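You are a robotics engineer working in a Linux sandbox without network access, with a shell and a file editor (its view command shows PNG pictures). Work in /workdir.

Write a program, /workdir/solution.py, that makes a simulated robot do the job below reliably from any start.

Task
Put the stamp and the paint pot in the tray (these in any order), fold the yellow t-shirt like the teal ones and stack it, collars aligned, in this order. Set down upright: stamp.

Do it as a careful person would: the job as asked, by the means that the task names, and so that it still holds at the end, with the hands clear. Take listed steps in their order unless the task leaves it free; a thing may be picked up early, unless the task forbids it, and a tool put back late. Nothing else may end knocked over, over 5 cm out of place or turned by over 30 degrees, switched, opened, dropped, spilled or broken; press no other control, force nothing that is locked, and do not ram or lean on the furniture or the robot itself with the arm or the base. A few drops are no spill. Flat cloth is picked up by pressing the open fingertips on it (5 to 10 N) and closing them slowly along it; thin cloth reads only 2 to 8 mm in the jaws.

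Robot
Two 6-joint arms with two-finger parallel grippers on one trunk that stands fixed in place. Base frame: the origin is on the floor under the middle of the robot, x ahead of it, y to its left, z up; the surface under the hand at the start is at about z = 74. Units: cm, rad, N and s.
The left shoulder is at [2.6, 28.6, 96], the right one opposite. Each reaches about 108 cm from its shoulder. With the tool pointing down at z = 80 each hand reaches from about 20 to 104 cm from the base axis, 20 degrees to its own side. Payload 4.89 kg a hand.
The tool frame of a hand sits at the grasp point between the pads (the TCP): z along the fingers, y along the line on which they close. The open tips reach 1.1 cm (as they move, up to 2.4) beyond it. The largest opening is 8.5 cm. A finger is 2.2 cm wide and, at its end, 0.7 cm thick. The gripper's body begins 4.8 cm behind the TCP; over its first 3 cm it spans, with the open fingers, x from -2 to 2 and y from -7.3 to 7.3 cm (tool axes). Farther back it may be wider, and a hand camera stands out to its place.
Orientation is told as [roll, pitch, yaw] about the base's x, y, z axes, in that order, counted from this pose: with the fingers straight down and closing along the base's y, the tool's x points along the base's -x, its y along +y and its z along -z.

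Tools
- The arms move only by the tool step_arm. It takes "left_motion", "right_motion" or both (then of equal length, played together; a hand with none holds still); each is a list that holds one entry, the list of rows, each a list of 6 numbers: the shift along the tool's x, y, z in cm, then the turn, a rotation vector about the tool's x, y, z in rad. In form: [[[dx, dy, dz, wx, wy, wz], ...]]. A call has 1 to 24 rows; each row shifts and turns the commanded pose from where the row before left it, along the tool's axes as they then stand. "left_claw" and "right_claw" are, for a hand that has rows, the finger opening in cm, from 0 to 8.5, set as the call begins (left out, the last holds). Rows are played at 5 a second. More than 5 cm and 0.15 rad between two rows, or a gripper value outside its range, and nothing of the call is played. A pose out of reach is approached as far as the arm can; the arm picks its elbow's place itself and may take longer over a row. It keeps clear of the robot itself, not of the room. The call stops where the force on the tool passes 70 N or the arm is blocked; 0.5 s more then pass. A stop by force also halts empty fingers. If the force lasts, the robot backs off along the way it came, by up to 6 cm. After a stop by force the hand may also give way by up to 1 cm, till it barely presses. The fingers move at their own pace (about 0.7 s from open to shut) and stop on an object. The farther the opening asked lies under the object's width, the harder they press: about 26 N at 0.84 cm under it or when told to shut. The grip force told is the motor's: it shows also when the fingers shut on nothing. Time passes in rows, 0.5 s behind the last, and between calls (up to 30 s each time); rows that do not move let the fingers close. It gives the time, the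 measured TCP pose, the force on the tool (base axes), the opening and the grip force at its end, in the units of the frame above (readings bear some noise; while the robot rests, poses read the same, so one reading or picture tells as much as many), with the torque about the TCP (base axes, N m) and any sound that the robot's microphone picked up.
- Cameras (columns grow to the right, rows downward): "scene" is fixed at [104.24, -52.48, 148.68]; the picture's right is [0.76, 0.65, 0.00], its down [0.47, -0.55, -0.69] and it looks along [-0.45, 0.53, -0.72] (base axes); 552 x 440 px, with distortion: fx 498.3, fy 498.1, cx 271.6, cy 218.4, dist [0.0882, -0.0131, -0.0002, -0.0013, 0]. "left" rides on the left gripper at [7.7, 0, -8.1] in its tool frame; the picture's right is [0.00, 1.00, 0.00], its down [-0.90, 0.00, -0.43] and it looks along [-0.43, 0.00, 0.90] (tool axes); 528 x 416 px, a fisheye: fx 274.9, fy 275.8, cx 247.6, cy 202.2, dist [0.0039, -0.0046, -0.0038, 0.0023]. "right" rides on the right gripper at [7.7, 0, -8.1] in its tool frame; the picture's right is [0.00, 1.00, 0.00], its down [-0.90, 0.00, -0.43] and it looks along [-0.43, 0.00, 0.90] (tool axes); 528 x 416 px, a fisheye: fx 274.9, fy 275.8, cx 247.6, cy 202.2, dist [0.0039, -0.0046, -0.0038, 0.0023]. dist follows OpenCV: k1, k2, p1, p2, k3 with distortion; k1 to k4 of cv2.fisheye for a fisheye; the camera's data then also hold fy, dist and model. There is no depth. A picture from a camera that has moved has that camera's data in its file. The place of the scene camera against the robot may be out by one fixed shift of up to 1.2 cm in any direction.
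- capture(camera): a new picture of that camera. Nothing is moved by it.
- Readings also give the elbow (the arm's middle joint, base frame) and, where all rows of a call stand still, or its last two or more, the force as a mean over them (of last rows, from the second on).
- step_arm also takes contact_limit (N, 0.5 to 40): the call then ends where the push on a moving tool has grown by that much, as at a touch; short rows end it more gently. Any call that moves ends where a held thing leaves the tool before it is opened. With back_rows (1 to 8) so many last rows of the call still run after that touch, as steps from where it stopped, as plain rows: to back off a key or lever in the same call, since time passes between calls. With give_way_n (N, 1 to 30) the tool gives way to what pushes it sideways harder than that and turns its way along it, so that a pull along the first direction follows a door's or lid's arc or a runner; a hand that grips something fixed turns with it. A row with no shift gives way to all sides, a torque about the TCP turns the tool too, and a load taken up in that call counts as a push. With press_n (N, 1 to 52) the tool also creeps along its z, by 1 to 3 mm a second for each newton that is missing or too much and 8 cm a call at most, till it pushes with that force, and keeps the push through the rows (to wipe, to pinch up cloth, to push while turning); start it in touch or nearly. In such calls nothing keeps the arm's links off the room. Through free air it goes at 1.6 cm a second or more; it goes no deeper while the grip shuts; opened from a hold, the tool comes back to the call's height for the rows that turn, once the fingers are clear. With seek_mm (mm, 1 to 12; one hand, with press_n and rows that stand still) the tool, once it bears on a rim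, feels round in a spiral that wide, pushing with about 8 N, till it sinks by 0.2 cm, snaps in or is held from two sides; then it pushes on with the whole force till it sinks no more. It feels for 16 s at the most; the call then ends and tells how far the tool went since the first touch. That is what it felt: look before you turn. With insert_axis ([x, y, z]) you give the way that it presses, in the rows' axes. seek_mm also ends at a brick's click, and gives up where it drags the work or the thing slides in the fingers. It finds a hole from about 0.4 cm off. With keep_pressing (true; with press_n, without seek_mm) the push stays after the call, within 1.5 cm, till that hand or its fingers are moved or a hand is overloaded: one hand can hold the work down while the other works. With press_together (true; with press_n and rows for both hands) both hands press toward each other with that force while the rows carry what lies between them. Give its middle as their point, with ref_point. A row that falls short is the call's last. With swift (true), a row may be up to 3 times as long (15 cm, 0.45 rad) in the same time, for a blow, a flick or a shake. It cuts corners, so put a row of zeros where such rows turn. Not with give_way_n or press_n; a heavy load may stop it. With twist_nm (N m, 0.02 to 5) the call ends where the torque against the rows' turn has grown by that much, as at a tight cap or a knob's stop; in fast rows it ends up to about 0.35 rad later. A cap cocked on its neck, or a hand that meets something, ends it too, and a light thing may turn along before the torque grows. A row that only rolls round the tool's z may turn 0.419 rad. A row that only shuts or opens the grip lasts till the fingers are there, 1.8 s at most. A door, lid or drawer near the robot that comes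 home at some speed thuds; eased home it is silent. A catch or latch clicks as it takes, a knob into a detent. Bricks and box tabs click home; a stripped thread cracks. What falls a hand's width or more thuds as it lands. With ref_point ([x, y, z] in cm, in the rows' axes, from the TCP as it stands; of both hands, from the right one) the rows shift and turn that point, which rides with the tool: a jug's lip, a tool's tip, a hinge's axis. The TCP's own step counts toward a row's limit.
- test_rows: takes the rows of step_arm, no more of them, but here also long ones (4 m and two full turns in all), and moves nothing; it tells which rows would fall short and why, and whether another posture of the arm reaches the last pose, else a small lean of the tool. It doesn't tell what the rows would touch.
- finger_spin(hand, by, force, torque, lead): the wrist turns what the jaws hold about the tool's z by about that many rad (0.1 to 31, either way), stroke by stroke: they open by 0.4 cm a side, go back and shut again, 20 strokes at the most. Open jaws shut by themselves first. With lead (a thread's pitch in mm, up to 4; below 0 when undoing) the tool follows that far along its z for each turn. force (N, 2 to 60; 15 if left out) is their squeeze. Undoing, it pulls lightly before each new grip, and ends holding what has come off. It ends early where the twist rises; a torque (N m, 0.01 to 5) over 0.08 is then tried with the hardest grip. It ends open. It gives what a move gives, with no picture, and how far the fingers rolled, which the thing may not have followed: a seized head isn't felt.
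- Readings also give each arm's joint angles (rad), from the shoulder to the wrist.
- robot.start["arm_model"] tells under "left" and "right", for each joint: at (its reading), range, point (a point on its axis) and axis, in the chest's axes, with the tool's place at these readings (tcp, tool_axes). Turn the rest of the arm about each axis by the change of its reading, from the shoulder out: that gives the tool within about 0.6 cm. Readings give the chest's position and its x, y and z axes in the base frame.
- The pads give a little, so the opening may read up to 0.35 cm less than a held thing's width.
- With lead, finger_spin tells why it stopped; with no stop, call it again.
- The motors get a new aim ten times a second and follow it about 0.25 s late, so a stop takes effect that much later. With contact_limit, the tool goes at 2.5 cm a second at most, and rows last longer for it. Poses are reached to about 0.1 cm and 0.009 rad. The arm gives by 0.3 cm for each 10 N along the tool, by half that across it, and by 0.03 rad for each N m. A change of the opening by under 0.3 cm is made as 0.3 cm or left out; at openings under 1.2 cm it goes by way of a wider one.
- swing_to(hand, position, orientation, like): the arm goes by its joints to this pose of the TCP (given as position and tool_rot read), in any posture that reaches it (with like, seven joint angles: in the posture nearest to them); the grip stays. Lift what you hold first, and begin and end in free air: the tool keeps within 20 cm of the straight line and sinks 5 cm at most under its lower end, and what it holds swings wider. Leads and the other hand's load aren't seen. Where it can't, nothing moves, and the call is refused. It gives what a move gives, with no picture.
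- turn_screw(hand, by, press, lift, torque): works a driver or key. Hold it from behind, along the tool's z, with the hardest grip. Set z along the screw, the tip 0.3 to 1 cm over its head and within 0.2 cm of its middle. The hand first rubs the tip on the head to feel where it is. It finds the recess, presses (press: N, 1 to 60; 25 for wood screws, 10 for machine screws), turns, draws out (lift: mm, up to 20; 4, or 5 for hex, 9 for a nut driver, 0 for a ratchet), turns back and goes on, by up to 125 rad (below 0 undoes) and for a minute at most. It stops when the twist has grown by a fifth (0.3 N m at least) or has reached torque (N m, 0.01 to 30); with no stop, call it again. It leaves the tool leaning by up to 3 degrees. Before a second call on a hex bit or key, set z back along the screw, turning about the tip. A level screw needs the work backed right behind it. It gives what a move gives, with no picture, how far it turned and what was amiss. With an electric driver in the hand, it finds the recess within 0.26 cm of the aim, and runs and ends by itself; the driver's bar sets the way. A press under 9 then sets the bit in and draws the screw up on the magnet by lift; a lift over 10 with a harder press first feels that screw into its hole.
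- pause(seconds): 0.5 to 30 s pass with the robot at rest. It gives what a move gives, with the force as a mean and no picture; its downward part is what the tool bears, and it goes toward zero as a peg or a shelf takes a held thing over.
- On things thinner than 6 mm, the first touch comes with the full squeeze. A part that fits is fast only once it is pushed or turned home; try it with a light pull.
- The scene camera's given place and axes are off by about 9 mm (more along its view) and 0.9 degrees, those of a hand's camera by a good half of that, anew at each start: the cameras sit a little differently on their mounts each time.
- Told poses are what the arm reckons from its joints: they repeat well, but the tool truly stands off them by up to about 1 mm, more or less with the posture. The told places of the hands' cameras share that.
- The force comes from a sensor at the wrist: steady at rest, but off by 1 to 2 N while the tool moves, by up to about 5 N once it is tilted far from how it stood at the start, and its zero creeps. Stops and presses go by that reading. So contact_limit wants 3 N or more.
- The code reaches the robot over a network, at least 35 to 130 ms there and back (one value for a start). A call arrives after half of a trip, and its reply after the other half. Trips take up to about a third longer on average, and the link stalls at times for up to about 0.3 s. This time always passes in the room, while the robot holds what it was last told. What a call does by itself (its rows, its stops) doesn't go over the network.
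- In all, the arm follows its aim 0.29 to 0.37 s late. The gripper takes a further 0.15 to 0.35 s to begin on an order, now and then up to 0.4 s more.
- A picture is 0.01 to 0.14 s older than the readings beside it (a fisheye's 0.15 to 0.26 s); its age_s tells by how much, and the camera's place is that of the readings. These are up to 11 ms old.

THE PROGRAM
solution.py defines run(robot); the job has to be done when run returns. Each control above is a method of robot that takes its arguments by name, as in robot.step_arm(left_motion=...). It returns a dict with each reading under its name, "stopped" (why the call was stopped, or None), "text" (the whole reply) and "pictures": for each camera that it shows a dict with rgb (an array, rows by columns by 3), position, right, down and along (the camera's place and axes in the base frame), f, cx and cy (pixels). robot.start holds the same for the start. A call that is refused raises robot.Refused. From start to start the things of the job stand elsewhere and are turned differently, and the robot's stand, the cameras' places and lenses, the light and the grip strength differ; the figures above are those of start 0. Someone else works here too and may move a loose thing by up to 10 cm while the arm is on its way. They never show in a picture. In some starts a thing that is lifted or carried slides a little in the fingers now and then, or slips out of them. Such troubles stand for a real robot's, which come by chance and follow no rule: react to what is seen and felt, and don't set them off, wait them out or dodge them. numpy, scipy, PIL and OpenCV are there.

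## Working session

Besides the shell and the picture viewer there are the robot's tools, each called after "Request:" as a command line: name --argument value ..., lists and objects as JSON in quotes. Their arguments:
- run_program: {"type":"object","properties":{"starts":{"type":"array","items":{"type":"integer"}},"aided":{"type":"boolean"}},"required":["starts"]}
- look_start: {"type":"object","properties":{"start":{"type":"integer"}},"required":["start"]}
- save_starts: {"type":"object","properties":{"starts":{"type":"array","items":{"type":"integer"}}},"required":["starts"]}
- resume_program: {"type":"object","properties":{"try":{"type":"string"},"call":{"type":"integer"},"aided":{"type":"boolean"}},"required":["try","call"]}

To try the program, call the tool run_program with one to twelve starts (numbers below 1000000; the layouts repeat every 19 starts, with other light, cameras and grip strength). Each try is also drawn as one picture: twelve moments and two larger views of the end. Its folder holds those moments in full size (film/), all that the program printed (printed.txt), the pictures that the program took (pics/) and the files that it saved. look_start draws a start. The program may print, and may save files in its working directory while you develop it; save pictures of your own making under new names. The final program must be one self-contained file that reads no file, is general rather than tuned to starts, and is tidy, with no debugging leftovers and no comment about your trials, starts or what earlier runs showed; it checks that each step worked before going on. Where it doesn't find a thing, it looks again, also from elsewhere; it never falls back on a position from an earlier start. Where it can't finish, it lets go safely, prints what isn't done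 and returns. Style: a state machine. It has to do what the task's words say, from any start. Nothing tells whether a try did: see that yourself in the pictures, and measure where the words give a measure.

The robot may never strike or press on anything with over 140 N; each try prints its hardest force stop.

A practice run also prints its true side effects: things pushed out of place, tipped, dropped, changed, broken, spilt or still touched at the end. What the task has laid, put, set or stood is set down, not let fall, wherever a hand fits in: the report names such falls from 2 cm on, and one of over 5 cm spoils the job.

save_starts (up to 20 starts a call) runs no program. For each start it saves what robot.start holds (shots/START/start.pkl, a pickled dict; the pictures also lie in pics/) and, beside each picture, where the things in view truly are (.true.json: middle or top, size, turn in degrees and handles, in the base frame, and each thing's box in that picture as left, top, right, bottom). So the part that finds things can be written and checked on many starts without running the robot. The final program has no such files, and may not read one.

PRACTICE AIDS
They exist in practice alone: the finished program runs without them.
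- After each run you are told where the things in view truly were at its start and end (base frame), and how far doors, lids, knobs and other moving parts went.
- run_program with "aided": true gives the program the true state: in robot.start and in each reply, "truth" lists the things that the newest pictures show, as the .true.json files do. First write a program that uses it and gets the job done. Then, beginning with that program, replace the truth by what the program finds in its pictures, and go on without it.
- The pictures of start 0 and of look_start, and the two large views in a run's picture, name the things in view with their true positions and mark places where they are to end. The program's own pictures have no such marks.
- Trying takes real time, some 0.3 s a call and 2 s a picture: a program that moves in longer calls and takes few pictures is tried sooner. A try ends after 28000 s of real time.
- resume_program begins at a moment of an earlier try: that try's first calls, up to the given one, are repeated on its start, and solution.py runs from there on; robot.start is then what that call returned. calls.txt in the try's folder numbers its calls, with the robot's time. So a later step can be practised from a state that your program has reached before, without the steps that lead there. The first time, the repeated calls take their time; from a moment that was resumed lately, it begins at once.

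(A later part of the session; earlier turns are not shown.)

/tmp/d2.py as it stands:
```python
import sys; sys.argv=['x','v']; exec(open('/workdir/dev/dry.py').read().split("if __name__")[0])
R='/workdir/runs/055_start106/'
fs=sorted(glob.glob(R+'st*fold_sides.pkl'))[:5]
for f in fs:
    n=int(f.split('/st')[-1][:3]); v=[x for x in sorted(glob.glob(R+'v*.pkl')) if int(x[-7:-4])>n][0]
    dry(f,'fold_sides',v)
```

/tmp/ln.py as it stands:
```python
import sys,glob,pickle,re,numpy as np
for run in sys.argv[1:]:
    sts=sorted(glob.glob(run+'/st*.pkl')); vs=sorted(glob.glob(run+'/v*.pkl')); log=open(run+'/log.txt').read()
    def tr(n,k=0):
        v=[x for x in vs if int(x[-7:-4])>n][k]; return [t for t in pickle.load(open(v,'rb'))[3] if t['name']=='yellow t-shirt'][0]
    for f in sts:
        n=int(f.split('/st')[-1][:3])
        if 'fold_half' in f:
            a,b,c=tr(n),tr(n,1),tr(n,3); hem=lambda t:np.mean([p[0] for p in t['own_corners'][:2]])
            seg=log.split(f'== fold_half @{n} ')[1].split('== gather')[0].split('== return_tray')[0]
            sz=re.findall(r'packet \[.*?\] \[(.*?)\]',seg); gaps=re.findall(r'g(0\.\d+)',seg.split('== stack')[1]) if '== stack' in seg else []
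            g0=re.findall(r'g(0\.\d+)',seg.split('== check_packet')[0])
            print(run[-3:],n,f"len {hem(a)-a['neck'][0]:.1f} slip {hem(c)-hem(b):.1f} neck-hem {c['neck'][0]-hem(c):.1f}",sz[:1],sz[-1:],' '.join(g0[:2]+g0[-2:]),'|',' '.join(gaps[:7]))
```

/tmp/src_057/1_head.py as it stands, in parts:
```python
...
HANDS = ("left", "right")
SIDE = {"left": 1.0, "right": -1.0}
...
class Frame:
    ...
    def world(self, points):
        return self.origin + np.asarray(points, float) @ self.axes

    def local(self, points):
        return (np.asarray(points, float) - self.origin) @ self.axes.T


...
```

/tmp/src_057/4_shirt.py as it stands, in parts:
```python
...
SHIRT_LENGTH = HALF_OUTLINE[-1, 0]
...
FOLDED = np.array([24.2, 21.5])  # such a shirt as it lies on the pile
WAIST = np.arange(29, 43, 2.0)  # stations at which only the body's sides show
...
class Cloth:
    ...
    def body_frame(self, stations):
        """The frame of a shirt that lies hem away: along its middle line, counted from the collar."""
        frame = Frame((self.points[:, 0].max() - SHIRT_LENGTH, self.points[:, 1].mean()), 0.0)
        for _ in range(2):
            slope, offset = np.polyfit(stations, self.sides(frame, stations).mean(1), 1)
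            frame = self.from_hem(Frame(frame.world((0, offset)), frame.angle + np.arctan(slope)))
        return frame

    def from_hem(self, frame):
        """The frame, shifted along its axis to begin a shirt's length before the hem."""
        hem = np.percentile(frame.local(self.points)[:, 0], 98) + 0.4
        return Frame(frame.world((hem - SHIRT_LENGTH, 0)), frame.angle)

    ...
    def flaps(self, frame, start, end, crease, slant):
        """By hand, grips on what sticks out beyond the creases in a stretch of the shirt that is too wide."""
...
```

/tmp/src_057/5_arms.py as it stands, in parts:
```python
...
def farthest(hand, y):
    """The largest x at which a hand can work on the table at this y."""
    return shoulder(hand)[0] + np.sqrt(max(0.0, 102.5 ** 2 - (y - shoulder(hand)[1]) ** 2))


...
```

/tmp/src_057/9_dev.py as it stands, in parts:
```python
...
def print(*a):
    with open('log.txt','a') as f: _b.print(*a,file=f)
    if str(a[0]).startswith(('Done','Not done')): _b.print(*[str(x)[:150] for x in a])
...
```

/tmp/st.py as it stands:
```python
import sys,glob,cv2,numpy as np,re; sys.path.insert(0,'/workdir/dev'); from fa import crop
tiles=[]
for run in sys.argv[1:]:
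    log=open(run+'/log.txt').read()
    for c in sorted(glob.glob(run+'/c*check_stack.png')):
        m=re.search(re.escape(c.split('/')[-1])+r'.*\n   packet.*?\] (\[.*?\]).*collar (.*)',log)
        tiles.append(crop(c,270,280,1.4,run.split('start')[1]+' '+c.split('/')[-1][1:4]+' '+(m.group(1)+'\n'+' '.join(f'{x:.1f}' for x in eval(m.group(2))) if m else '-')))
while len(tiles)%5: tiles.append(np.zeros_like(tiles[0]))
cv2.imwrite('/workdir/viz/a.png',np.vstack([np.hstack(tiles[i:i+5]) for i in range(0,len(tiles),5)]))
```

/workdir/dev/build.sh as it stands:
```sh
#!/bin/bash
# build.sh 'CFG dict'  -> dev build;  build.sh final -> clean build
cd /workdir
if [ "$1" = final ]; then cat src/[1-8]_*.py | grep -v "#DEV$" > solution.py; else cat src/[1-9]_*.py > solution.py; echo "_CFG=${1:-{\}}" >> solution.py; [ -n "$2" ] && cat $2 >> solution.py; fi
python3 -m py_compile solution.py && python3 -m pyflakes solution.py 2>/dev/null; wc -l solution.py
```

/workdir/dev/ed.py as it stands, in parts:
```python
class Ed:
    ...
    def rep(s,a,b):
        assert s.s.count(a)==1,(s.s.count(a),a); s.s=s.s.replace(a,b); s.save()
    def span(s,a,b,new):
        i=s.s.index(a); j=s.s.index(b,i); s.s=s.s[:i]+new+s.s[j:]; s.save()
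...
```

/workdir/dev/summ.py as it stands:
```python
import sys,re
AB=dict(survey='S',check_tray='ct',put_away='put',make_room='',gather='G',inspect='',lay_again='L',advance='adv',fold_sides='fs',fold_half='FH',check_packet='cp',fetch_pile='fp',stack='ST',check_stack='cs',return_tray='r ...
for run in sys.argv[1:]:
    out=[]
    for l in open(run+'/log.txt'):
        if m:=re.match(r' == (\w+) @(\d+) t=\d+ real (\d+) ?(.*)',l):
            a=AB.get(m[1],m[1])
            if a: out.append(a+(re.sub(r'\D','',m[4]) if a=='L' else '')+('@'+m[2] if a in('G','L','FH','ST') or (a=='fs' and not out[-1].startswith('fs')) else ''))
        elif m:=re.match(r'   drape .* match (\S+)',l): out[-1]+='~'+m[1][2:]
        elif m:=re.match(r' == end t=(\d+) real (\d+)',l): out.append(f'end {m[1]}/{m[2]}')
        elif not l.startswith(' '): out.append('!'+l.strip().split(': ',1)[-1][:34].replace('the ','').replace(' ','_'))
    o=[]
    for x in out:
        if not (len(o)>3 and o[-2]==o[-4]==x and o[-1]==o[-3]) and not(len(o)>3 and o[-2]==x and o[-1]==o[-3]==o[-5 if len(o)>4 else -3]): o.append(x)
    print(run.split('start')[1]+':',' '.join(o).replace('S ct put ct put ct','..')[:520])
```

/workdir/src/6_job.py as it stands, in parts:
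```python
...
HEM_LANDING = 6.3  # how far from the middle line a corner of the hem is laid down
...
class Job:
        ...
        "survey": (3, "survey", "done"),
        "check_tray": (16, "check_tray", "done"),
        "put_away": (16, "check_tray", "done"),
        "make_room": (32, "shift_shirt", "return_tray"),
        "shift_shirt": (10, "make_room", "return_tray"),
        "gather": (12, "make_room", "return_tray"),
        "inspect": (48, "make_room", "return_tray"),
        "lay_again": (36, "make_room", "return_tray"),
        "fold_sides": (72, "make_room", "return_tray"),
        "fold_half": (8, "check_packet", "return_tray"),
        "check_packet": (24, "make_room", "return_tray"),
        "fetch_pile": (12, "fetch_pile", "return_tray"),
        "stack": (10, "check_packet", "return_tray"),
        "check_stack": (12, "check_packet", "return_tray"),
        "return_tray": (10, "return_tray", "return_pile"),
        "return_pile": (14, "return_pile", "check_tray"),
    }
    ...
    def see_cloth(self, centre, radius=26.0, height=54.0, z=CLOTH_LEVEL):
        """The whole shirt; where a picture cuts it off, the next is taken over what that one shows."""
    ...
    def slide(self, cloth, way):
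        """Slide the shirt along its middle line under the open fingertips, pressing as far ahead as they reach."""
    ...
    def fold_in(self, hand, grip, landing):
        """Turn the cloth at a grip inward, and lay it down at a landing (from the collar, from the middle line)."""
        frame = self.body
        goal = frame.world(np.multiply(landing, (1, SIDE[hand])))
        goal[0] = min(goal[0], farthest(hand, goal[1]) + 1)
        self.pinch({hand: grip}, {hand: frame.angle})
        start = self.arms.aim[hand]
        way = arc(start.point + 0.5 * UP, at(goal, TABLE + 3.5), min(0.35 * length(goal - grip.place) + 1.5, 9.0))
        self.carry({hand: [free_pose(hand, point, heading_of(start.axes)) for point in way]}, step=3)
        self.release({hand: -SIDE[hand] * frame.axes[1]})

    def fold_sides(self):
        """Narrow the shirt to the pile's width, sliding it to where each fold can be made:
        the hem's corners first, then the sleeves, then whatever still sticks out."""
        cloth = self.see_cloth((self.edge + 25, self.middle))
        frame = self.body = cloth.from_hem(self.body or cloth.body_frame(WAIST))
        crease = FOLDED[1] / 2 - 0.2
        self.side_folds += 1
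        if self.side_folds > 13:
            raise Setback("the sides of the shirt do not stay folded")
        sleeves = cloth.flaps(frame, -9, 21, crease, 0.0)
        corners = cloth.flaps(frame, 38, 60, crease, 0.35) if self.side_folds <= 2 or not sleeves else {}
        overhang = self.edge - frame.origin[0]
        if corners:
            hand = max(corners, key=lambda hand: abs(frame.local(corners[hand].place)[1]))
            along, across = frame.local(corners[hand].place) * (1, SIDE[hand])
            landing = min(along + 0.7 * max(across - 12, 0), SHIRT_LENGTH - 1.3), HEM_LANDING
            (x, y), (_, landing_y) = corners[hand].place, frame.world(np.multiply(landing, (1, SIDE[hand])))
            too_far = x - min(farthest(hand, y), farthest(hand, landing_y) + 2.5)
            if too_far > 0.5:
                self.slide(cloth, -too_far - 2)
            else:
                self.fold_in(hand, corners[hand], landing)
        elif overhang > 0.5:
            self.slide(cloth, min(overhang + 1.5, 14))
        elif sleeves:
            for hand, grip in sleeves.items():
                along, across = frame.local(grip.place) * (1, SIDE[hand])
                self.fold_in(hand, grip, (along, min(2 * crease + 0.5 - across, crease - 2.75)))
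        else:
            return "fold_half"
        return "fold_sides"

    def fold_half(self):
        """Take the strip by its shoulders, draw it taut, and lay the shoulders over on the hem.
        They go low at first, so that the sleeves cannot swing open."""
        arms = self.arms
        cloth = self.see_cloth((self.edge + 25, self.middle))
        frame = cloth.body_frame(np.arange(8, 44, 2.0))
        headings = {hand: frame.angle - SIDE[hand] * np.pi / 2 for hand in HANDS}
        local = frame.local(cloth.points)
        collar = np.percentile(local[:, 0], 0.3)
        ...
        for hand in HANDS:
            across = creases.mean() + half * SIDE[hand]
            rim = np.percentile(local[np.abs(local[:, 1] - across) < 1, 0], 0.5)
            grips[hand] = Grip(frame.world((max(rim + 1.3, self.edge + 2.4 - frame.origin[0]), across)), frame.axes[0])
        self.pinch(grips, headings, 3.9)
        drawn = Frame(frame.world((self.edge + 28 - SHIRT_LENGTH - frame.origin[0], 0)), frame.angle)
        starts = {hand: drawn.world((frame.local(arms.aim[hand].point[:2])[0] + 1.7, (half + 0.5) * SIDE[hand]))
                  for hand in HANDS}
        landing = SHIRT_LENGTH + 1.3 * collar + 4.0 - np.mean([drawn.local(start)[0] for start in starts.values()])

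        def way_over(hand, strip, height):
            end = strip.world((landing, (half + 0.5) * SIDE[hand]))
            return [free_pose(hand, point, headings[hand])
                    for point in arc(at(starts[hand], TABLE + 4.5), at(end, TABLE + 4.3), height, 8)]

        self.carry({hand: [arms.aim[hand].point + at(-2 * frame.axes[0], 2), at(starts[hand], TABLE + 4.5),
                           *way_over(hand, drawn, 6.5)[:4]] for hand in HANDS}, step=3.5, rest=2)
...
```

View /workdir/viz/a.png

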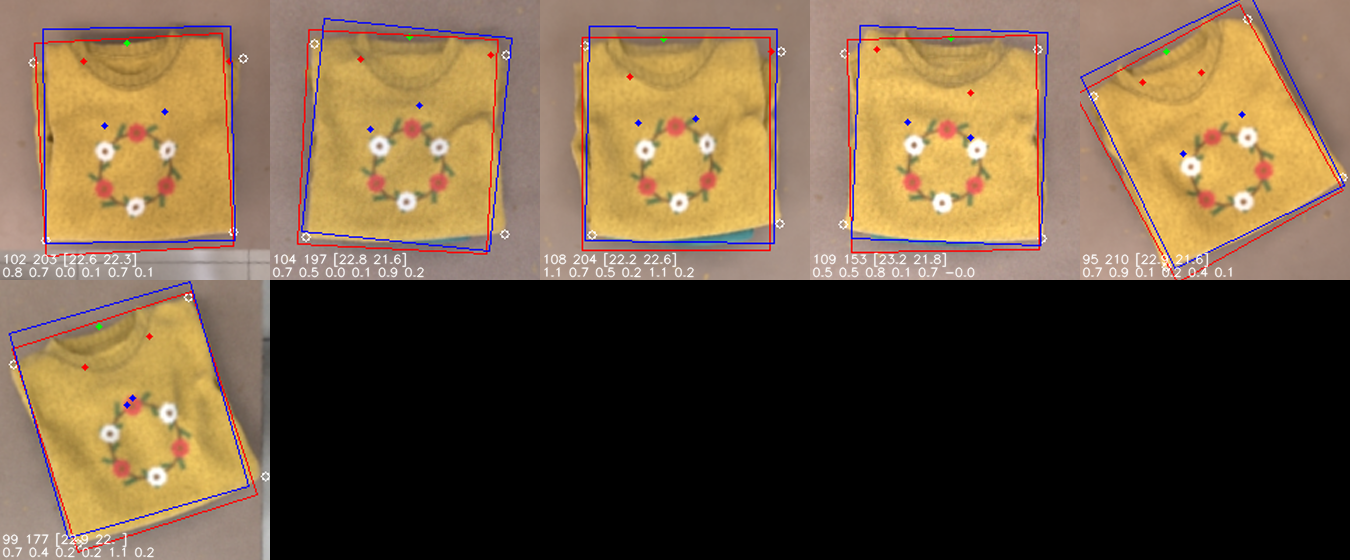

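```bash
cd /workdir && cat > /tmp/e6.py <<'E'
import sys; sys.path.insert(0,'/workdir/dev')
from ed import Ed
e=Ed('6_job.py')
e.span('    def fold_sides(self','    def fold_half(self)','''    def fold_sides(self):
        """Narrow the shirt to the pile's width, sleeves first, sliding it to where each fold can be made."""
        self.side_folds += 1
        if self.side_folds > 11:
            print("The sides of the shirt do not stay folded.")
            return "make_room"
        cloth = self.see_cloth((self.edge + 25, self.middle))
        frame = self.body = cloth.from_hem(self.body or cloth.body_frame(WAIST))
        crease = FOLDED[1] / 2 - 0.2
        sleeves = cloth.flaps(frame, -9, 21, crease, 0.0)
        corners = cloth.flaps(frame, 38, 60, crease, 0.35)
        overhang = self.edge - frame.origin[0]
        reach = min(farthest(hand, self.middle + 17 * SIDE[hand]) for hand in HANDS)
        spare = reach + 3.5 - frame.origin[0] - SHIRT_LENGTH
        if sleeves and min(overhang - 2, spare) > 2:
            self.slide(cloth, min(overhang + 1.5, spare))
        elif sleeves:
            for hand, grip in sleeves.items():
                along, across = frame.local(grip.place) * (1, SIDE[hand])
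                self.fold_in(hand, grip, (along, SIDE[hand] * min(2 * crease + 0.5 - across, crease - 2.75)))
        elif corners:
            hand, grip = max(corners.items(), key=lambda entry: abs(frame.local(entry[1].place)[1]))
            along, across = frame.local(grip.place) * (1, SIDE[hand])
            # folding a sleeve drags an open corner toward the collar; laying it on the hem pulls its side straight
            landing = min(along + max(across - 12, 0), SHIRT_LENGTH - 1.3), SIDE[hand] * HEM_LANDING
            too_far = max(x - farthest(hand, y) for x, y in (grip.place, frame.world(landing) - (2, 0)))
            if too_far > 0.5:
                self.slide(cloth, -too_far - 2)
            else:
                self.fold_in(hand, grip, landing)
        elif overhang > 0.5:
            self.slide(cloth, min(overhang + 1.5, 14))
        else:
            return "fold_half"
        return "fold_sides"

''')
e.rep('''and lay it down at a landing (from the collar, from the middle line)."""''','''and lay it down at a landing place of the shirt's frame."""''')
e.rep('goal = frame.world(np.multiply(landing, (1, SIDE[hand])))','goal = frame.world(landing)')
e.rep('"fold_sides": (72, "make_room", "return_tray")','"fold_sides": (80, "fold_sides", "return_tray")')
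e.rep('1.3 * collar + 4.0','1.3 * collar + 5.0')
E
python3 /tmp/e6.py; dev/build.sh "{'real':5400}"; python3 /tmp/d2.py 2>&1 | cut -c1-150 | tail -32; grep -h "== end" runs/05[58]_*/log.txt | tr '\n' ' '; nproc; uptime
```

```text
1737 solution.py
   l [70.2 -5.3 77.5] g0.4
   l [70.2 -5.3 77.5] g3.0
   l [70.2 -6.3 82.1] g3.0
   l [ 56.   29.3 106. ] g3.0 r [ 70.1 -26.4  76.9] g4.0
   r [ 70.1 -26.4  76.9] g4.0
   r [ 70.1 -26.4  76.9] g0.4
   r [70.2 -4.9 77.5] g0.4
   r [70.2 -4.9 77.5] g3.0
   r [70.2 -3.9 82.1] g3.0
fold_sides -> fold_sides
   l [ 56.   29.3 106. ] g8.5 r [ 78.4  -7.7 121.9] g8.5
   l [ 56.   29.3 106. ] g8.5 r [100.7 -21.9  76.9] g4.0
   r [100.7 -21.9  76.9] g4.0
   r [100.7 -21.9  76.9] g0.4
   r [103.3 -11.3  77.5] g0.4
   r [103.3 -11.3  77.5] g3.0
   r [101.3 -10.6  81.5] g3.0
fold_sides -> fold_sides
   l [ 56.   29.3 106. ] g8.5 r [ 78.4  -7.7 121.9] g8.5
   l [102.    7.4  76.9] g4.0 r [ 56.  -38.7 106. ] g8.5
   l [102.    7.4  76.9] g4.0
   l [102.    7.4  76.9] g0.4
   l [101.1   1.3  77.5] g0.4
   l [101.1   1.3  77.5] g3.0
   l [98.8  0.9 81.3] g3.0
fold_sides -> fold_sides
   l [ 56.   29.3 106. ] g8.5 r [ 78.4  -7.7 121.9] g8.5
   l [87.8  3.1 76.9] g3.0 r [ 87.8 -12.9  76.9] g3.0
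   l [87.8  3.1 76.9] g3.0 r [ 87.8 -12.9  76.9] g3.0
   l [99.8  3.  76.8] g3.0 r [ 99.8 -13.   76.8] g3.0
   l [98.4  3.2 79.4] g4.0 r [ 98.8 -13.   79.6] g4.0
fold_sides -> fold_sides
 == end t=384 real 2316  == end t=212 real 316  == end t=821 real 4456  == end t=359 real 2298  == end t=1004 real 5229  == end t=1034 real 5268  == end t=886 real 4801  == end t=400 real 2418  == end t=464 real 2610  == end t=446 real 2629  == end t=429 real 2395  == end t=403 real 2391  == end t=477 real 3499  == end t=506 real 3607  == end t=541 real 3525  == end t=541 real 3582  == end t=332 real 1866  == end t=503 real 3530  == end t=382 real 2392  == end t=497 real 3589  == end t=462 real 3523  == end t=517 real 3482  == end t=326 real 1738  == end t=404 real 2583 2
 08:23:41 up 16:12,  0 users,  load average: 0.05, 0.09, 0.05
```

```bash
cd /workdir && ls runs/058_start99/film | tail -4; python3 - <<'E'
import cv2,numpy as np,glob
ims=[cv2.imread(f) for f in sorted(glob.glob('runs/058_start*/final.png'))][:6]
ims=[i[20:330,70:430] for i in ims]
while len(ims)%3: ims.append(ims[0]*0)
cv2.imwrite('viz/a.png',np.vstack([np.hstack(ims[i:i+3]) for i in range(0,len(ims),3)]))
a=cv2.imread('runs/058_start99/film.png'); print(a.shape); cv2.imwrite('viz/b.png',a[a.shape[0]*3//5:])
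E
```

```text
08_232s.png
09_274s.png
10_344s.png
11_404s.png
(1000, 1280, 3)
```

View /workdir/viz/a.png

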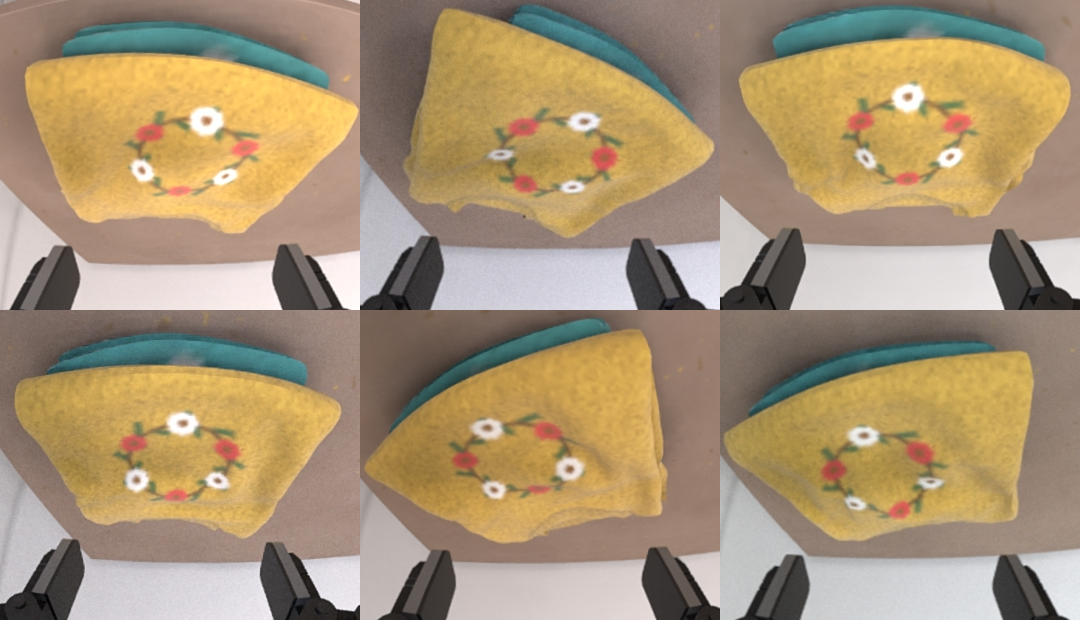

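View /workdir/viz/b.png

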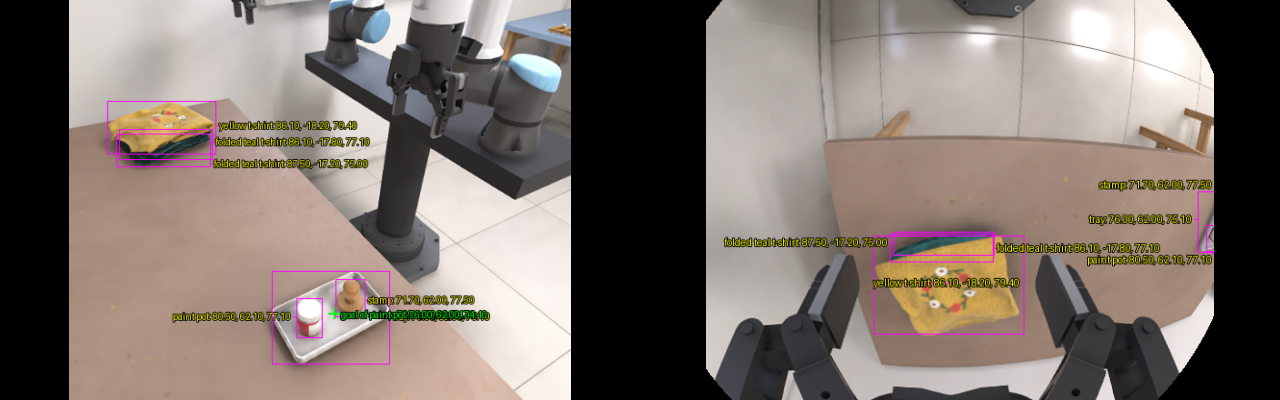

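Request:
run_program --starts '[114,116,117,119,120,124,125,126,127,130,131,132]' --aided true

```text
start 114: the program ran to its end; ended at 473 s after 214 calls; force stops 0; side effects: none; picture: runs/059_start114/film.png
truly, at the start (base frame, cm): stamp middle [85.9, -7.9, 77.1], turned 109.0 degrees; tray top [77.3, 10.6, 74.4], turned -85.0 degrees; paint pot middle [76.7, -4.3, 76.7], turned 123.0 degrees; yellow t-shirt middle [88.8, -23.2, 77.0], its own corners (two of the hem, then the upper outer ends) [[81.1, -21.0, 74.2], [87.6, -26.1, 74.5], [87.4, -31.8, 74.1], [83.5, -14.2, 74.1]], the middle of its top edge [98.7, -25.9, 74.9], 18% lying open; tray middle [77.3, 10.6, 75.1], turned -85.0 degrees; folded teal t-shirt middle [87.2, -50.3, 77.1], turned -60.0 degrees
truly, at the end (base frame, cm): stamp middle [81.4, 11.8, 77.5], turned 167.0 degrees; tray top [77.2, 11.3, 74.4], turned -84.0 degrees; paint pot middle [73.1, 10.8, 77.1], turned 124.0 degrees; yellow t-shirt middle [88.3, -49.7, 79.3], its own corners (two of the hem, then the upper outer ends) [[93.1, -39.2, 79.0], [98.8, -50.9, 79.2], [88.9, -45.7, 79.5], [93.3, -49.6, 79.9]], the middle of its top edge [99.2, -43.4, 78.2], 30% lying open; tray middle [77.2, 11.3, 75.1], turned -84.0 degrees
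Done.

start 116: the program ran to its end; ended at 477 s after 201 calls; force stops 0; side effects: none; picture: runs/059_start116/film.png
truly, at the start (base frame, cm): stamp middle [72.3, -4.1, 77.1], turned -27.0 degrees; tray top [76.0, 22.0, 74.4], turned -90.0 degrees; paint pot middle [80.4, 1.3, 76.7], turned -103.0 degrees; yellow t-shirt middle [84.1, -27.5, 77.0], its own corners (two of the hem, then the upper outer ends) [[76.2, -26.0, 74.2], [83.2, -30.4, 74.5], [83.5, -36.1, 74.1], [78.0, -19.0, 74.1]], the middle of its top edge [94.2, -29.3, 74.9], 18% lying open; tray middle [76.0, 22.0, 75.1], turned -90.0 degrees
truly, at the end (base frame, cm): stamp middle [71.6, 22.6, 77.5], turned -25.0 degrees; tray top [76.1, 22.6, 74.4], turned -88.0 degrees; paint pot middle [80.7, 22.6, 77.1], turned -101.0 degrees; yellow t-shirt middle [81.0, -54.3, 79.5], its own corners (two of the hem, then the upper outer ends) [[86.9, -50.0, 79.8], [88.7, -56.1, 79.7], [86.1, -56.5, 80.9], [83.2, -58.2, 80.1]], the middle of its top edge [92.2, -51.7, 78.3], 27% lying open; tray middle [76.1, 22.6, 75.1], turned -88.0 degrees; folded teal t-shirt middle [80.9, -53.8, 77.1], turned -82.0 degrees
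Done.

start 117: the program ran to its end; ended at 369 s after 173 calls; force stops 0; side effects: none; picture: runs/059_start117/film.png
truly, at the start (base frame, cm): stamp middle [71.4, 20.8, 77.1], turned -14.0 degrees; tray top [76.0, 42.0, 74.4], turned -90.0 degrees; paint pot middle [82.2, 19.0, 76.7], turned 34.0 degrees; yellow t-shirt middle [81.6, -7.6, 77.0], its own corners (two of the hem, then the upper outer ends) [[74.0, -4.9, 74.2], [80.3, -10.4, 74.5], [79.8, -16.0, 74.1], [76.8, 1.7, 74.1]], the middle of its top edge [91.3, -10.8, 74.9], 18% lying open; tray middle [76.0, 42.0, 75.1], turned -90.0 degrees; folded teal t-shirt middle [77.5, -34.8, 77.1], turned -77.0 degrees; folded teal t-shirt middle [78.9, -34.6, 75.0], turned -79.0 degrees
truly, at the end (base frame, cm): stamp middle [71.3, 42.9, 77.5], turned -13.0 degrees; tray top [75.9, 42.7, 74.4], turned -89.0 degrees; paint pot middle [80.6, 42.9, 77.1], turned 35.0 degrees; yellow t-shirt middle [77.4, -34.4, 79.4], its own corners (two of the hem, then the upper outer ends) [[83.8, -24.5, 78.5], [86.7, -37.0, 79.1], [80.8, -30.0, 78.8], [82.3, -38.9, 79.9]], the middle of its top edge [88.6, -30.5, 78.2], 27% lying open; tray middle [75.9, 42.7, 75.1], turned -89.0 degrees; folded teal t-shirt middle [77.5, -34.8, 77.1], turned -77.0 degrees; folded teal t-shirt middle [78.9, -34.6, 75.0], turned -79.0 degrees
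Done.

start 119: the program ran to its end; ended at 509 s after 219 calls; force stops 0; side effects: none; picture: runs/059_start119/film.png
truly, at the start (base frame, cm): stamp middle [82.2, -8.1, 77.1], turned 162.0 degrees; tray top [76.0, 22.0, 74.4], turned -90.0 degrees; paint pot middle [91.1, 1.3, 76.7], turned -12.0 degrees; yellow t-shirt middle [82.6, -26.3, 77.0], its own corners (two of the hem, then the upper outer ends) [[74.7, -25.2, 74.2], [81.9, -29.3, 74.4], [82.5, -35.0, 74.1], [76.0, -18.2, 74.1]], the middle of its top edge [92.8, -27.5, 74.9], 18% lying open; tray middle [76.0, 22.0, 75.1], turned -90.0 degrees; folded teal t-shirt middle [75.1, -56.6, 77.1], turned -82.0 degrees; folded teal t-shirt middle [76.5, -56.6, 75.0], turned -84.0 degrees
truly, at the end (base frame, cm): stamp middle [80.8, 22.8, 77.5], turned 157.0 degrees; tray top [76.2, 22.6, 74.4], turned -88.0 degrees; paint pot middle [71.9, 22.9, 77.1], turned -4.0 degrees; yellow t-shirt middle [75.0, -55.1, 79.4], its own corners (two of the hem, then the upper outer ends) [[83.2, -44.5, 78.8], [82.8, -57.4, 78.6], [77.7, -53.8, 79.6], [78.1, -59.1, 79.9]], the middle of its top edge [86.6, -52.1, 77.9], 28% lying open; tray middle [76.2, 22.6, 75.1], turned -88.0 degrees; folded teal t-shirt middle [74.9, -55.1, 77.1], turned -82.0 degrees; folded teal t-shirt middle [76.2, -54.9, 75.0], turned -84.0 degrees
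Done.

start 120: the program ran to its end; ended at 393 s after 175 calls; force stops 0; side effects: none; picture: runs/059_start120/film.png
truly, at the start (base frame, cm): stamp middle [72.9, 44.6, 77.1], turned -134.0 degrees; tray top [81.0, 57.0, 74.4], turned -90.0 degrees; paint pot middle [82.7, 34.0, 76.7], turned -6.0 degrees; yellow t-shirt middle [79.2, 8.0, 77.0], its own corners (two of the hem, then the upper outer ends) [[72.2, 12.0, 74.2], [77.4, 5.5, 74.5], [75.9, 0.1, 74.1], [76.2, 18.1, 74.1]], the middle of its top edge [88.2, 3.1, 74.9], 18% lying open; tray middle [81.0, 57.0, 75.1], turned -90.0 degrees
truly, at the end (base frame, cm): stamp middle [76.7, 56.8, 77.5], turned -134.0 degrees; tray top [81.0, 57.0, 74.4], turned -90.0 degrees; paint pot middle [85.8, 56.9, 77.1], turned -7.0 degrees; yellow t-shirt middle [79.4, -19.9, 79.2], its own corners (two of the hem, then the upper outer ends) [[88.1, -11.7, 79.1], [89.6, -27.7, 78.9], [81.2, -15.7, 78.6], [84.2, -22.3, 79.1]], the middle of its top edge [91.0, -16.8, 77.7], 30% lying open; folded teal t-shirt middle [79.1, -20.1, 77.1], turned -81.0 degrees; folded teal t-shirt middle [80.6, -19.6, 75.0], turned -84.0 degrees; tray middle [81.0, 57.0, 75.1], turned -90.0 degrees
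Done.

start 124: the program ran to its end; ended at 426 s after 201 calls; force stops 0; side effects: none; picture: runs/059_start124/film.png
truly, at the start (base frame, cm): stamp middle [69.5, 26.8, 77.1], turned 125.0 degrees; tray top [81.0, 42.0, 74.4], turned -90.0 degrees; paint pot middle [72.9, 13.6, 76.7], turned 120.0 degrees; yellow t-shirt middle [90.2, -7.4, 77.0], its own corners (two of the hem, then the upper outer ends) [[82.7, -4.6, 74.2], [88.8, -10.1, 74.5], [88.2, -15.8, 74.1], [85.6, 2.0, 74.1]], the middle of its top edge [99.8, -10.8, 74.9], 18% lying open; tray middle [81.0, 42.0, 75.1], turned -90.0 degrees
truly, at the end (base frame, cm): stamp middle [85.7, 42.4, 77.5], turned 127.0 degrees; tray top [81.0, 42.2, 74.4], turned -88.0 degrees; paint pot middle [76.8, 42.4, 77.1], turned 121.0 degrees; yellow t-shirt middle [83.3, -35.1, 79.3], its own corners (two of the hem, then the upper outer ends) [[94.6, -29.7, 78.3], [88.3, -41.6, 78.9], [89.4, -33.1, 78.9], [85.0, -39.8, 80.0]], the middle of its top edge [95.7, -35.8, 78.3], 29% lying open; tray middle [81.0, 42.2, 75.1], turned -88.0 degrees; folded teal t-shirt middle [83.9, -34.7, 77.1], turned -99.0 degrees; folded teal t-shirt middle [84.6, -36.1, 75.0], turned -102.0 degrees
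Done.

start 125: the program ran to its end; ended at 582 s after 251 calls; force stops 0; side effects: none; picture: runs/059_start125/film.png
truly, at the start (base frame, cm): stamp middle [92.1, -6.8, 77.1], turned 45.0 degrees; tray top [86.0, 12.0, 74.4], turned -90.0 degrees; paint pot middle [75.9, -8.3, 76.7], turned 167.0 degrees; yellow t-shirt middle [84.3, -36.4, 77.0], its own corners (two of the hem, then the upper outer ends) [[77.4, -32.3, 74.2], [82.5, -38.8, 74.5], [80.9, -44.3, 74.1], [81.4, -26.3, 74.1]], the middle of its top edge [93.2, -41.4, 74.9], 18% lying open; tray middle [86.0, 12.0, 75.1], turned -90.0 degrees
truly, at the end (base frame, cm): stamp middle [90.9, 12.9, 77.5], turned 64.0 degrees; tray top [86.3, 12.7, 74.4], turned -88.0 degrees; paint pot middle [81.8, 12.7, 77.1], turned 169.0 degrees; yellow t-shirt middle [85.5, -64.1, 79.5], its own corners (two of the hem, then the upper outer ends) [[94.5, -55.9, 78.3], [94.8, -70.6, 78.9], [87.1, -62.6, 78.8], [88.0, -65.9, 79.5]], the middle of its top edge [99.2, -63.5, 79.1], 29% lying open
Done.

start 126: the program ran to its end; ended at 480 s after 215 calls; force stops 0; side effects: none; picture: runs/059_start126/film.png
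truly, at the start (base frame, cm): stamp middle [67.4, 14.4, 77.1], turned -126.0 degrees; tray top [83.2, 18.1, 74.4], turned 154.0 degrees; paint pot middle [75.5, -3.5, 76.7], turned 86.0 degrees; yellow t-shirt middle [84.9, -14.1, 77.0], its own corners (two of the hem, then the upper outer ends) [[77.2, -11.6, 74.2], [83.6, -16.9, 74.5], [83.1, -22.6, 74.1], [79.9, -4.9, 74.1]], the middle of its top edge [94.6, -17.1, 74.9], 17% lying open; tray middle [83.2, 18.1, 75.1], turned 154.0 degrees
truly, at the end (base frame, cm): stamp middle [85.4, 22.7, 77.5], turned -126.0 degrees; tray top [83.4, 18.7, 74.4], turned 154.0 degrees; paint pot middle [81.5, 14.7, 77.1], turned 116.0 degrees; yellow t-shirt middle [89.8, -41.2, 79.2], its own corners (two of the hem, then the upper outer ends) [[98.7, -36.8, 79.1], [97.7, -53.1, 78.3], [92.7, -38.6, 78.6], [92.0, -45.2, 79.1]], the middle of its top edge [102.7, -42.7, 77.6], 32% lying open; tray middle [83.4, 18.7, 75.1], turned 154.0 degrees
Done.

start 127: the program ran to its end; ended at 1049 s after 455 calls; force stops 0; side effects: none; picture: runs/059_start127/film.png
truly, at the start (base frame, cm): stamp middle [85.0, 9.2, 77.1], turned -30.0 degrees; tray top [86.0, 32.0, 74.4], turned -90.0 degrees; paint pot middle [76.0, -5.7, 76.7], turned -142.0 degrees; yellow t-shirt middle [92.5, -16.2, 77.0], its own corners (two of the hem, then the upper outer ends) [[85.9, -11.6, 74.2], [90.4, -18.5, 74.5], [88.4, -23.8, 74.1], [90.3, -5.9, 74.1]], the middle of its top edge [100.9, -21.9, 74.9], 18% lying open
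truly, at the end (base frame, cm): stamp middle [90.3, 32.7, 77.5], turned -29.0 degrees; tray top [85.8, 32.7, 74.4], turned -89.0 degrees; paint pot middle [81.9, 32.7, 77.1], turned -141.0 degrees; yellow t-shirt middle [96.6, -44.6, 79.3], its own corners (two of the hem, then the upper outer ends) [[107.4, -38.0, 79.0], [105.7, -51.0, 78.5], [97.9, -42.3, 78.6], [99.5, -47.2, 79.6]], the middle of its top edge [109.0, -43.5, 78.6], 30% lying open; tray middle [85.8, 32.7, 75.1], turned -89.0 degrees
Done.

start 130: the program ran to its end; ended at 435 s after 191 calls; force stops 0; side effects: none; picture: runs/059_start130/film.png
truly, at the start (base frame, cm): stamp middle [78.8, 8.8, 77.1], turned 14.0 degrees; tray top [79.1, 20.8, 74.4], turned 79.0 degrees; paint pot middle [85.1, 0.6, 76.7], turned 70.0 degrees; yellow t-shirt middle [85.2, -18.9, 77.0], its own corners (two of the hem, then the upper outer ends) [[77.5, -16.9, 74.2], [84.1, -21.8, 74.5], [84.0, -27.5, 74.1], [79.7, -10.0, 74.1]], the middle of its top edge [95.1, -21.4, 74.9], 18% lying open; tray middle [79.1, 20.8, 75.1], turned 79.0 degrees
truly, at the end (base frame, cm): stamp middle [75.0, 22.1, 77.5], turned 14.0 degrees; tray top [79.3, 21.4, 74.4], turned 79.0 degrees; paint pot middle [83.9, 20.4, 77.1], turned 70.0 degrees; yellow t-shirt middle [83.7, -42.3, 79.4], its own corners (two of the hem, then the upper outer ends) [[92.2, -38.3, 78.7], [91.3, -48.9, 79.4], [87.4, -40.8, 80.0], [87.1, -44.8, 80.3]], the middle of its top edge [95.6, -44.7, 78.2], 28% lying open; tray middle [79.3, 21.4, 75.1], turned 79.0 degrees; folded teal t-shirt middle [83.7, -41.9, 77.1], turned -91.0 degrees; folded teal t-shirt middle [84.6, -42.5, 75.0], turned -94.0 degrees
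Done.

start 131: the program ran to its end; ended at 317 s after 145 calls; force stops 0; side effects: none; picture: runs/059_start131/film.png
truly, at the start (base frame, cm): stamp middle [74.1, 12.0, 77.1], turned 46.0 degrees; tray top [76.0, 42.0, 74.4], turned -90.0 degrees; paint pot middle [85.6, 12.4, 76.7], turned 37.0 degrees; yellow t-shirt middle [80.4, -4.4, 77.0], its own corners (two of the hem, then the upper outer ends) [[72.8, -2.0, 74.2], [79.2, -7.2, 74.5], [78.8, -12.9, 74.1], [75.4, 4.8, 74.1]], the middle of its top edge [90.2, -7.4, 74.9], 18% lying open; tray middle [76.0, 42.0, 75.1], turned -90.0 degrees
truly, at the end (base frame, cm): stamp middle [71.5, 42.2, 77.5], turned 103.0 degrees; tray top [76.0, 42.0, 74.4], turned -90.0 degrees; paint pot middle [80.7, 42.0, 77.1], turned 42.0 degrees; yellow t-shirt middle [79.6, -36.6, 79.3], its own corners (two of the hem, then the upper outer ends) [[89.1, -31.5, 79.1], [87.8, -44.8, 78.7], [83.9, -34.8, 78.6], [80.9, -38.8, 79.8]], the middle of its top edge [91.7, -36.8, 78.0], 29% lying open; tray middle [76.0, 42.0, 75.1], turned -90.0 degrees; folded teal t-shirt middle [79.5, -36.1, 77.1], turned -94.0 degrees; folded teal t-shirt middle [80.4, -37.3, 75.0], turned -97.0 degrees
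Done.

start 132: the program ran to its end; ended at 475 s after 214 calls; force stops 0; side effects: none; picture: runs/059_start132/film.png
truly, at the start (base frame, cm): stamp middle [74.7, 12.2, 77.1], turned -119.0 degrees; tray top [81.0, 37.0, 74.4], turned -90.0 degrees; paint pot middle [81.4, 4.4, 76.7], turned -168.0 degrees; yellow t-shirt middle [88.3, -12.9, 77.0], its own corners (two of the hem, then the upper outer ends) [[80.9, -9.7, 74.2], [86.8, -15.5, 74.5], [85.9, -21.1, 74.1], [84.1, -3.2, 74.1]], the middle of its top edge [97.8, -16.7, 74.9], 18% lying open; tray middle [81.0, 37.0, 75.1], turned -90.0 degrees
truly, at the end (base frame, cm): stamp middle [76.7, 37.6, 77.5], turned -118.0 degrees; tray top [80.9, 37.4, 74.4], turned -89.0 degrees; paint pot middle [85.7, 37.7, 77.1], turned -124.0 degrees; yellow t-shirt middle [85.0, -38.2, 79.4], its own corners (two of the hem, then the upper outer ends) [[93.1, -30.7, 79.1], [94.8, -40.4, 79.4], [89.5, -35.3, 79.4], [89.5, -39.4, 80.2]], the middle of its top edge [96.2, -34.8, 78.2], 28% lying open; tray middle [80.9, 37.4, 75.1], turned -89.0 degrees; folded teal t-shirt middle [84.8, -37.6, 77.1], turned -74.0 degrees; folded teal t-shirt middle [86.0, -37.1, 75.0], turned -76.0 degrees
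Done.
```

```bash
cd /workdir; cp -r src /tmp/src_059; python3 dev/summ.py runs/059_* | cut -c1-420; python3 dev/fa.py a runs/059_*; python3 /tmp/ln.py runs/059_* 2>&1 | tail -20
```

```text
114: S ct put ct ct G@43 L21@69 L01@79 L32@89 fs@99 fs fs fs fs FH@152 cp fp fp ST@173 cs rt rt rp rp ct !Done. end 473/2297
116: S ct put ct ct G@43 L30@69 L31@79 L01@89 L32@99 fs@109 fs fs fs FH@141 cp fp fp ST@162 cs rt rt rp rp ct !Done. end 477/2351
117: S ct put ct ct G@43 L01@69 L32@79 fs@89 fs fs fs fs FH@127 cp fp ST@142 cs rt rt rp ct !Done. end 369/1863
119: S ct put ct ct G@43 !no_tip_of_shirt_trails_far_eno G@61 L03@87 L02@97 L01@107 L32@117 fs@127 fs fs FH@151 cp fp fp fp ST@178 cs rt rt rp rp ct !Done. end 509/2731
120: S ct put ct ct G@43 L01@69 L32@79 fs@89 fs fs fs fs FH@127 cp fp ST@142 cs rt rp rp ct !Done. end 393/1934
124: S ct put ct ct G@43 L01@69 L32@79 fs@89 fs fs fs fs FH@134 cp fp fp ST@155 cs rt rt rp rp ct !Done. end 426/2193
125: S ct put ct ct G@43 L21@69 G@79 L01@105 L32@115 fs@125 fs fs fs fs FH@167 cp fp fp fp fp ST@200 cs rt rt rp rp rp rp ct !Done. end 582/2781
126: S ct put ct ct G@45 L30@71 L31@81 L01@91 L32@101 fs@111 fs fs fs fs FH@149 cp fp fp ST@170 cs rt rt rp rp rp ct !Done. end 480/2337
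127: S ct put ct ct G@43 L30@69 L20@79 L21@89 L31@99 L01@109 L32@119 fs@129 fs fs fs fs FH@182 cp fp fp fp ST@209 cs ST@229 cs shift_shirt G@263 L12@289 L02@299 L01@309 L32@319 fs@329 fs fs fs fs FH@389 cp fp fp ST@410 cs rt rt rp rp rp ct !Done. end 1049/4464
130: S ct put ct ct G@43 L21@69 L01@79 L32@89 fs@99 fs fs fs FH@131 cp fp fp ST@152 cs rt rt rp rp ct !Done. end 435/2141
131: S ct put ct ct G@35 L01@61 L32@71 fs@81 fs fs FH@105 cp fp ST@120 cs rt rp ct !Done. end 317/1683
132: S ct put ct ct G@43 L31@69 L01@79 L32@89 fs@99 fs fs fs fs FH@152 cp fp fp ST@173 cs rt rt rp rp ct !Done. end 475/2265
114 152 len 46.4 slip 0.9 neck-hem 4.2 ['24.2 21.7'] ['23.  21.6'] 0.36 0.44 0.36 0.4 | 0.64 0.64 0.48 0.6 0.48 0.6
116 141 len 43.1 slip 0.2 neck-hem 5.1 ['22.4 21.2'] ['22.5 21. '] 0.35 0.72 0.35 0.67 | 0.72 0.64 0.51 0.45 0.51 0.45
117 127 len 46.0 slip 0.3 neck-hem 4.4 ['24.  20.6'] ['23.3 20.4'] 0.44 0.36 0.4 0.36 | 0.72 0.8 0.64 0.64 0.64 0.64
119 151 len 46.0 slip 0.6 neck-hem 3.8 ['24.  20.8'] ['23.5 21.5'] 0.33 0.26 0.33 0.26 | 0.63 0.59 0.49 0.43 0.49 0.43
120 127 len 46.8 slip -0.3 neck-hem 2.8 ['23.6 22. '] ['23.  21.7'] 0.6 0.53 0.36 0.43 | 0.79 0.79 0.68 0.68 0.68 0.68
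124 134 len 45.9 slip 0.5 neck-hem 5.2 ['24.4 21.4'] ['23.6 21. '] 0.4 0.43 0.36 0.43 | 0.73 0.36 0.63 0.63 0.63 0.63 0.63
125 167 len 46.1 slip 0.1 neck-hem 4.1 ['24.4 21.8'] ['24.7 22. '] 0.28 0.4 0.24 0.36 | 0.6 0.64 0.48 0.52 0.48 0.52
126 149 len 46.5 slip 0.6 neck-hem 4.6 ['24.8 22.8'] ['24.1 22.2'] 0.36 0.4 0.36 0.4 | 0.72 0.68 0.68 0.68 0.68 0.68
127 182 len 44.8 slip 1.1 neck-hem 3.8 ['24.  22.1'] ['27.  23.8'] 0.28 0.6 0.28 0.6 | 0.48 0.76 0.76 0.6 0.68 0.64 0.68
127 389 len 45.5 slip 0.8 neck-hem 3.4 ['24.  22.5'] ['24.  22.4'] 0.48 0.52 0.28 0.48 | 0.8 0.84 0.64 0.72 0.64 0.72
130 131 len 44.7 slip 1.5 neck-hem 4.1 ['23.7 21.6'] ['22.8 21.2'] 0.31 0.39 0.29 0.39 | 0.75 0.65 0.6 0.6 0.6 0.6
131 105 len 47.0 slip 0.7 neck-hem 3.4 ['24.2 21.8'] ['23.7 21.6'] 0.4 0.43 0.4 0.43 | 0.79 0.65 0.68 0.61 0.68 0.61
132 152 len 46.5 slip 0.4 neck-hem 2.8 ['23.3 20.9'] ['23.5 20.7'] 0.6 0.4 0.25 0.4 | 0.75 0.68 0.65 0.65 0.65 0.65
```

View /workdir/viz/a.png

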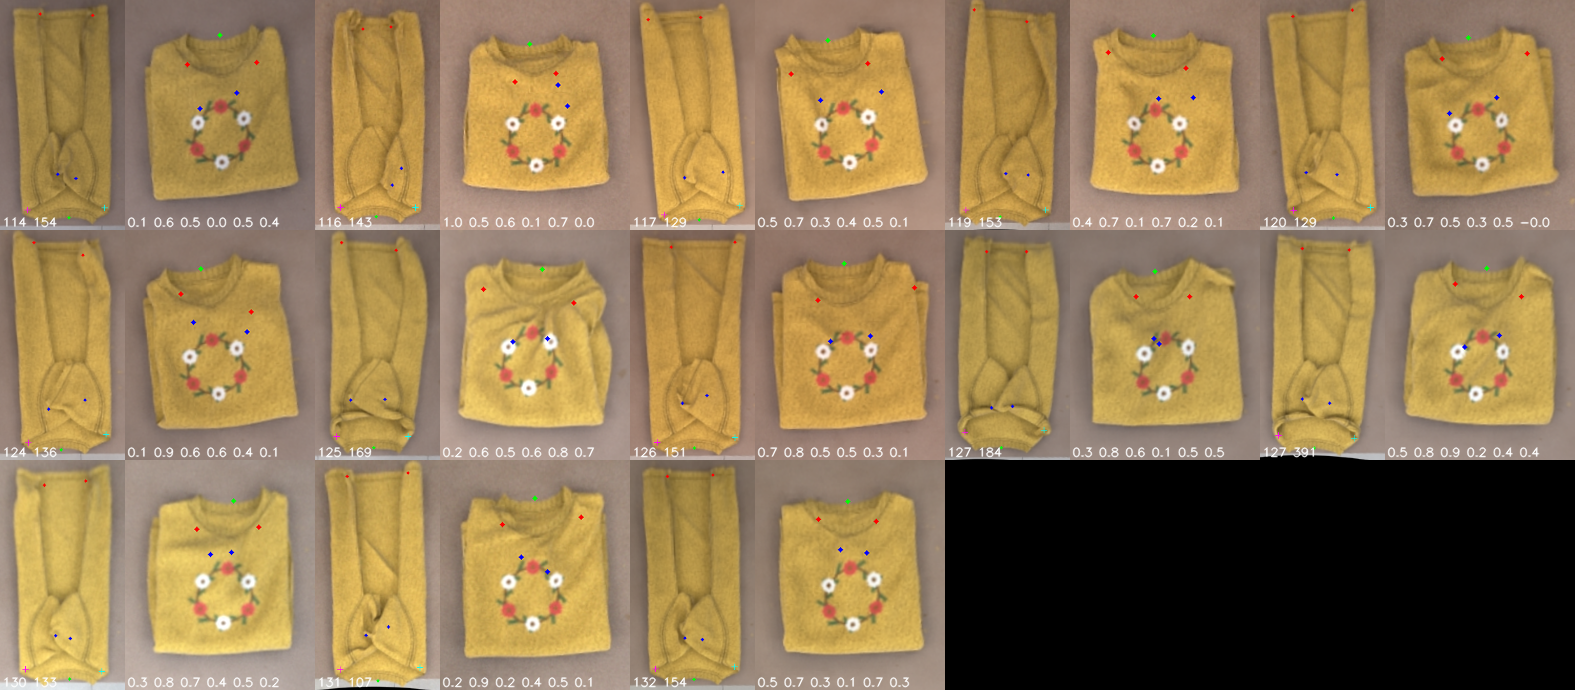

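```bash
cd /workdir && python3 /tmp/st.py runs/059_*; cp viz/a.png viz/b.png; python3 dev/fa.py s 059_start125:1 059_start127:1 059_start127:320 059_start116:1; grep -A2 "check_stack.png" runs/059_start{125,127}/log.txt | cut -c1-200
```

```text
runs/059_start125/log.txt:   cloth c213_check_stack.png area 521 whole True print 14 cam [ 77.7 -34.6 118.6]
runs/059_start125/log.txt-   packet [ 83.3 -33.8] [24.7 22. ] -4 size/stray/fill/centre/collar [0.25, 0.61, 0.74, 0.37, 0.38, 0.4]
runs/059_start125/log.txt-   misses [[0.8, 0.5], [-0.1, 0.1], [-0.5, 1.1], [0.4, 1.5]]
--
runs/059_start127/log.txt:   cloth c229_check_stack.png area 523 whole True print 13 cam [ 79.2 -24.9 118.7]
runs/059_start127/log.txt-   packet [ 90.5 -26.3] [24.3 22.3] 10 size/stray/fill/centre/collar [0.42, 0.98, 0.68, 0.06, 1.09, 0.57]
runs/059_start127/log.txt-   misses [[-2.7, 1.4], [1.1, 0.9], [1.4, -3.2], [-2.4, -2.7]]
--
runs/059_start127/log.txt:   cloth c242_check_stack.png area 589 whole True print 12 cam [ 79.8 -24.8 118.4]
runs/059_start127/log.txt-   packet [ 89.4 -25.4] [27.  23.8] -2 size/stray/fill/centre/collar [1.48, 1.37, 1.71, 0.23, 1.45, 0.84]
runs/059_start127/log.txt- == shift_shirt @242 t=562 real 2857 
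--
runs/059_start127/log.txt:   cloth c423_check_stack.png area 527 whole True print 15 cam [ 77.4 -32.1 118.9]
runs/059_start127/log.txt-   packet [ 86.5 -33. ] [24.  22.4] 1 size/stray/fill/centre/collar [0.5, 0.64, 0.43, 0.27, 0.25, 0.44]
runs/059_start127/log.txt-   misses [[0.2, 0.3], [0.6, -0.7], [0.8, -1.2], [0.4, -0.3]]
```

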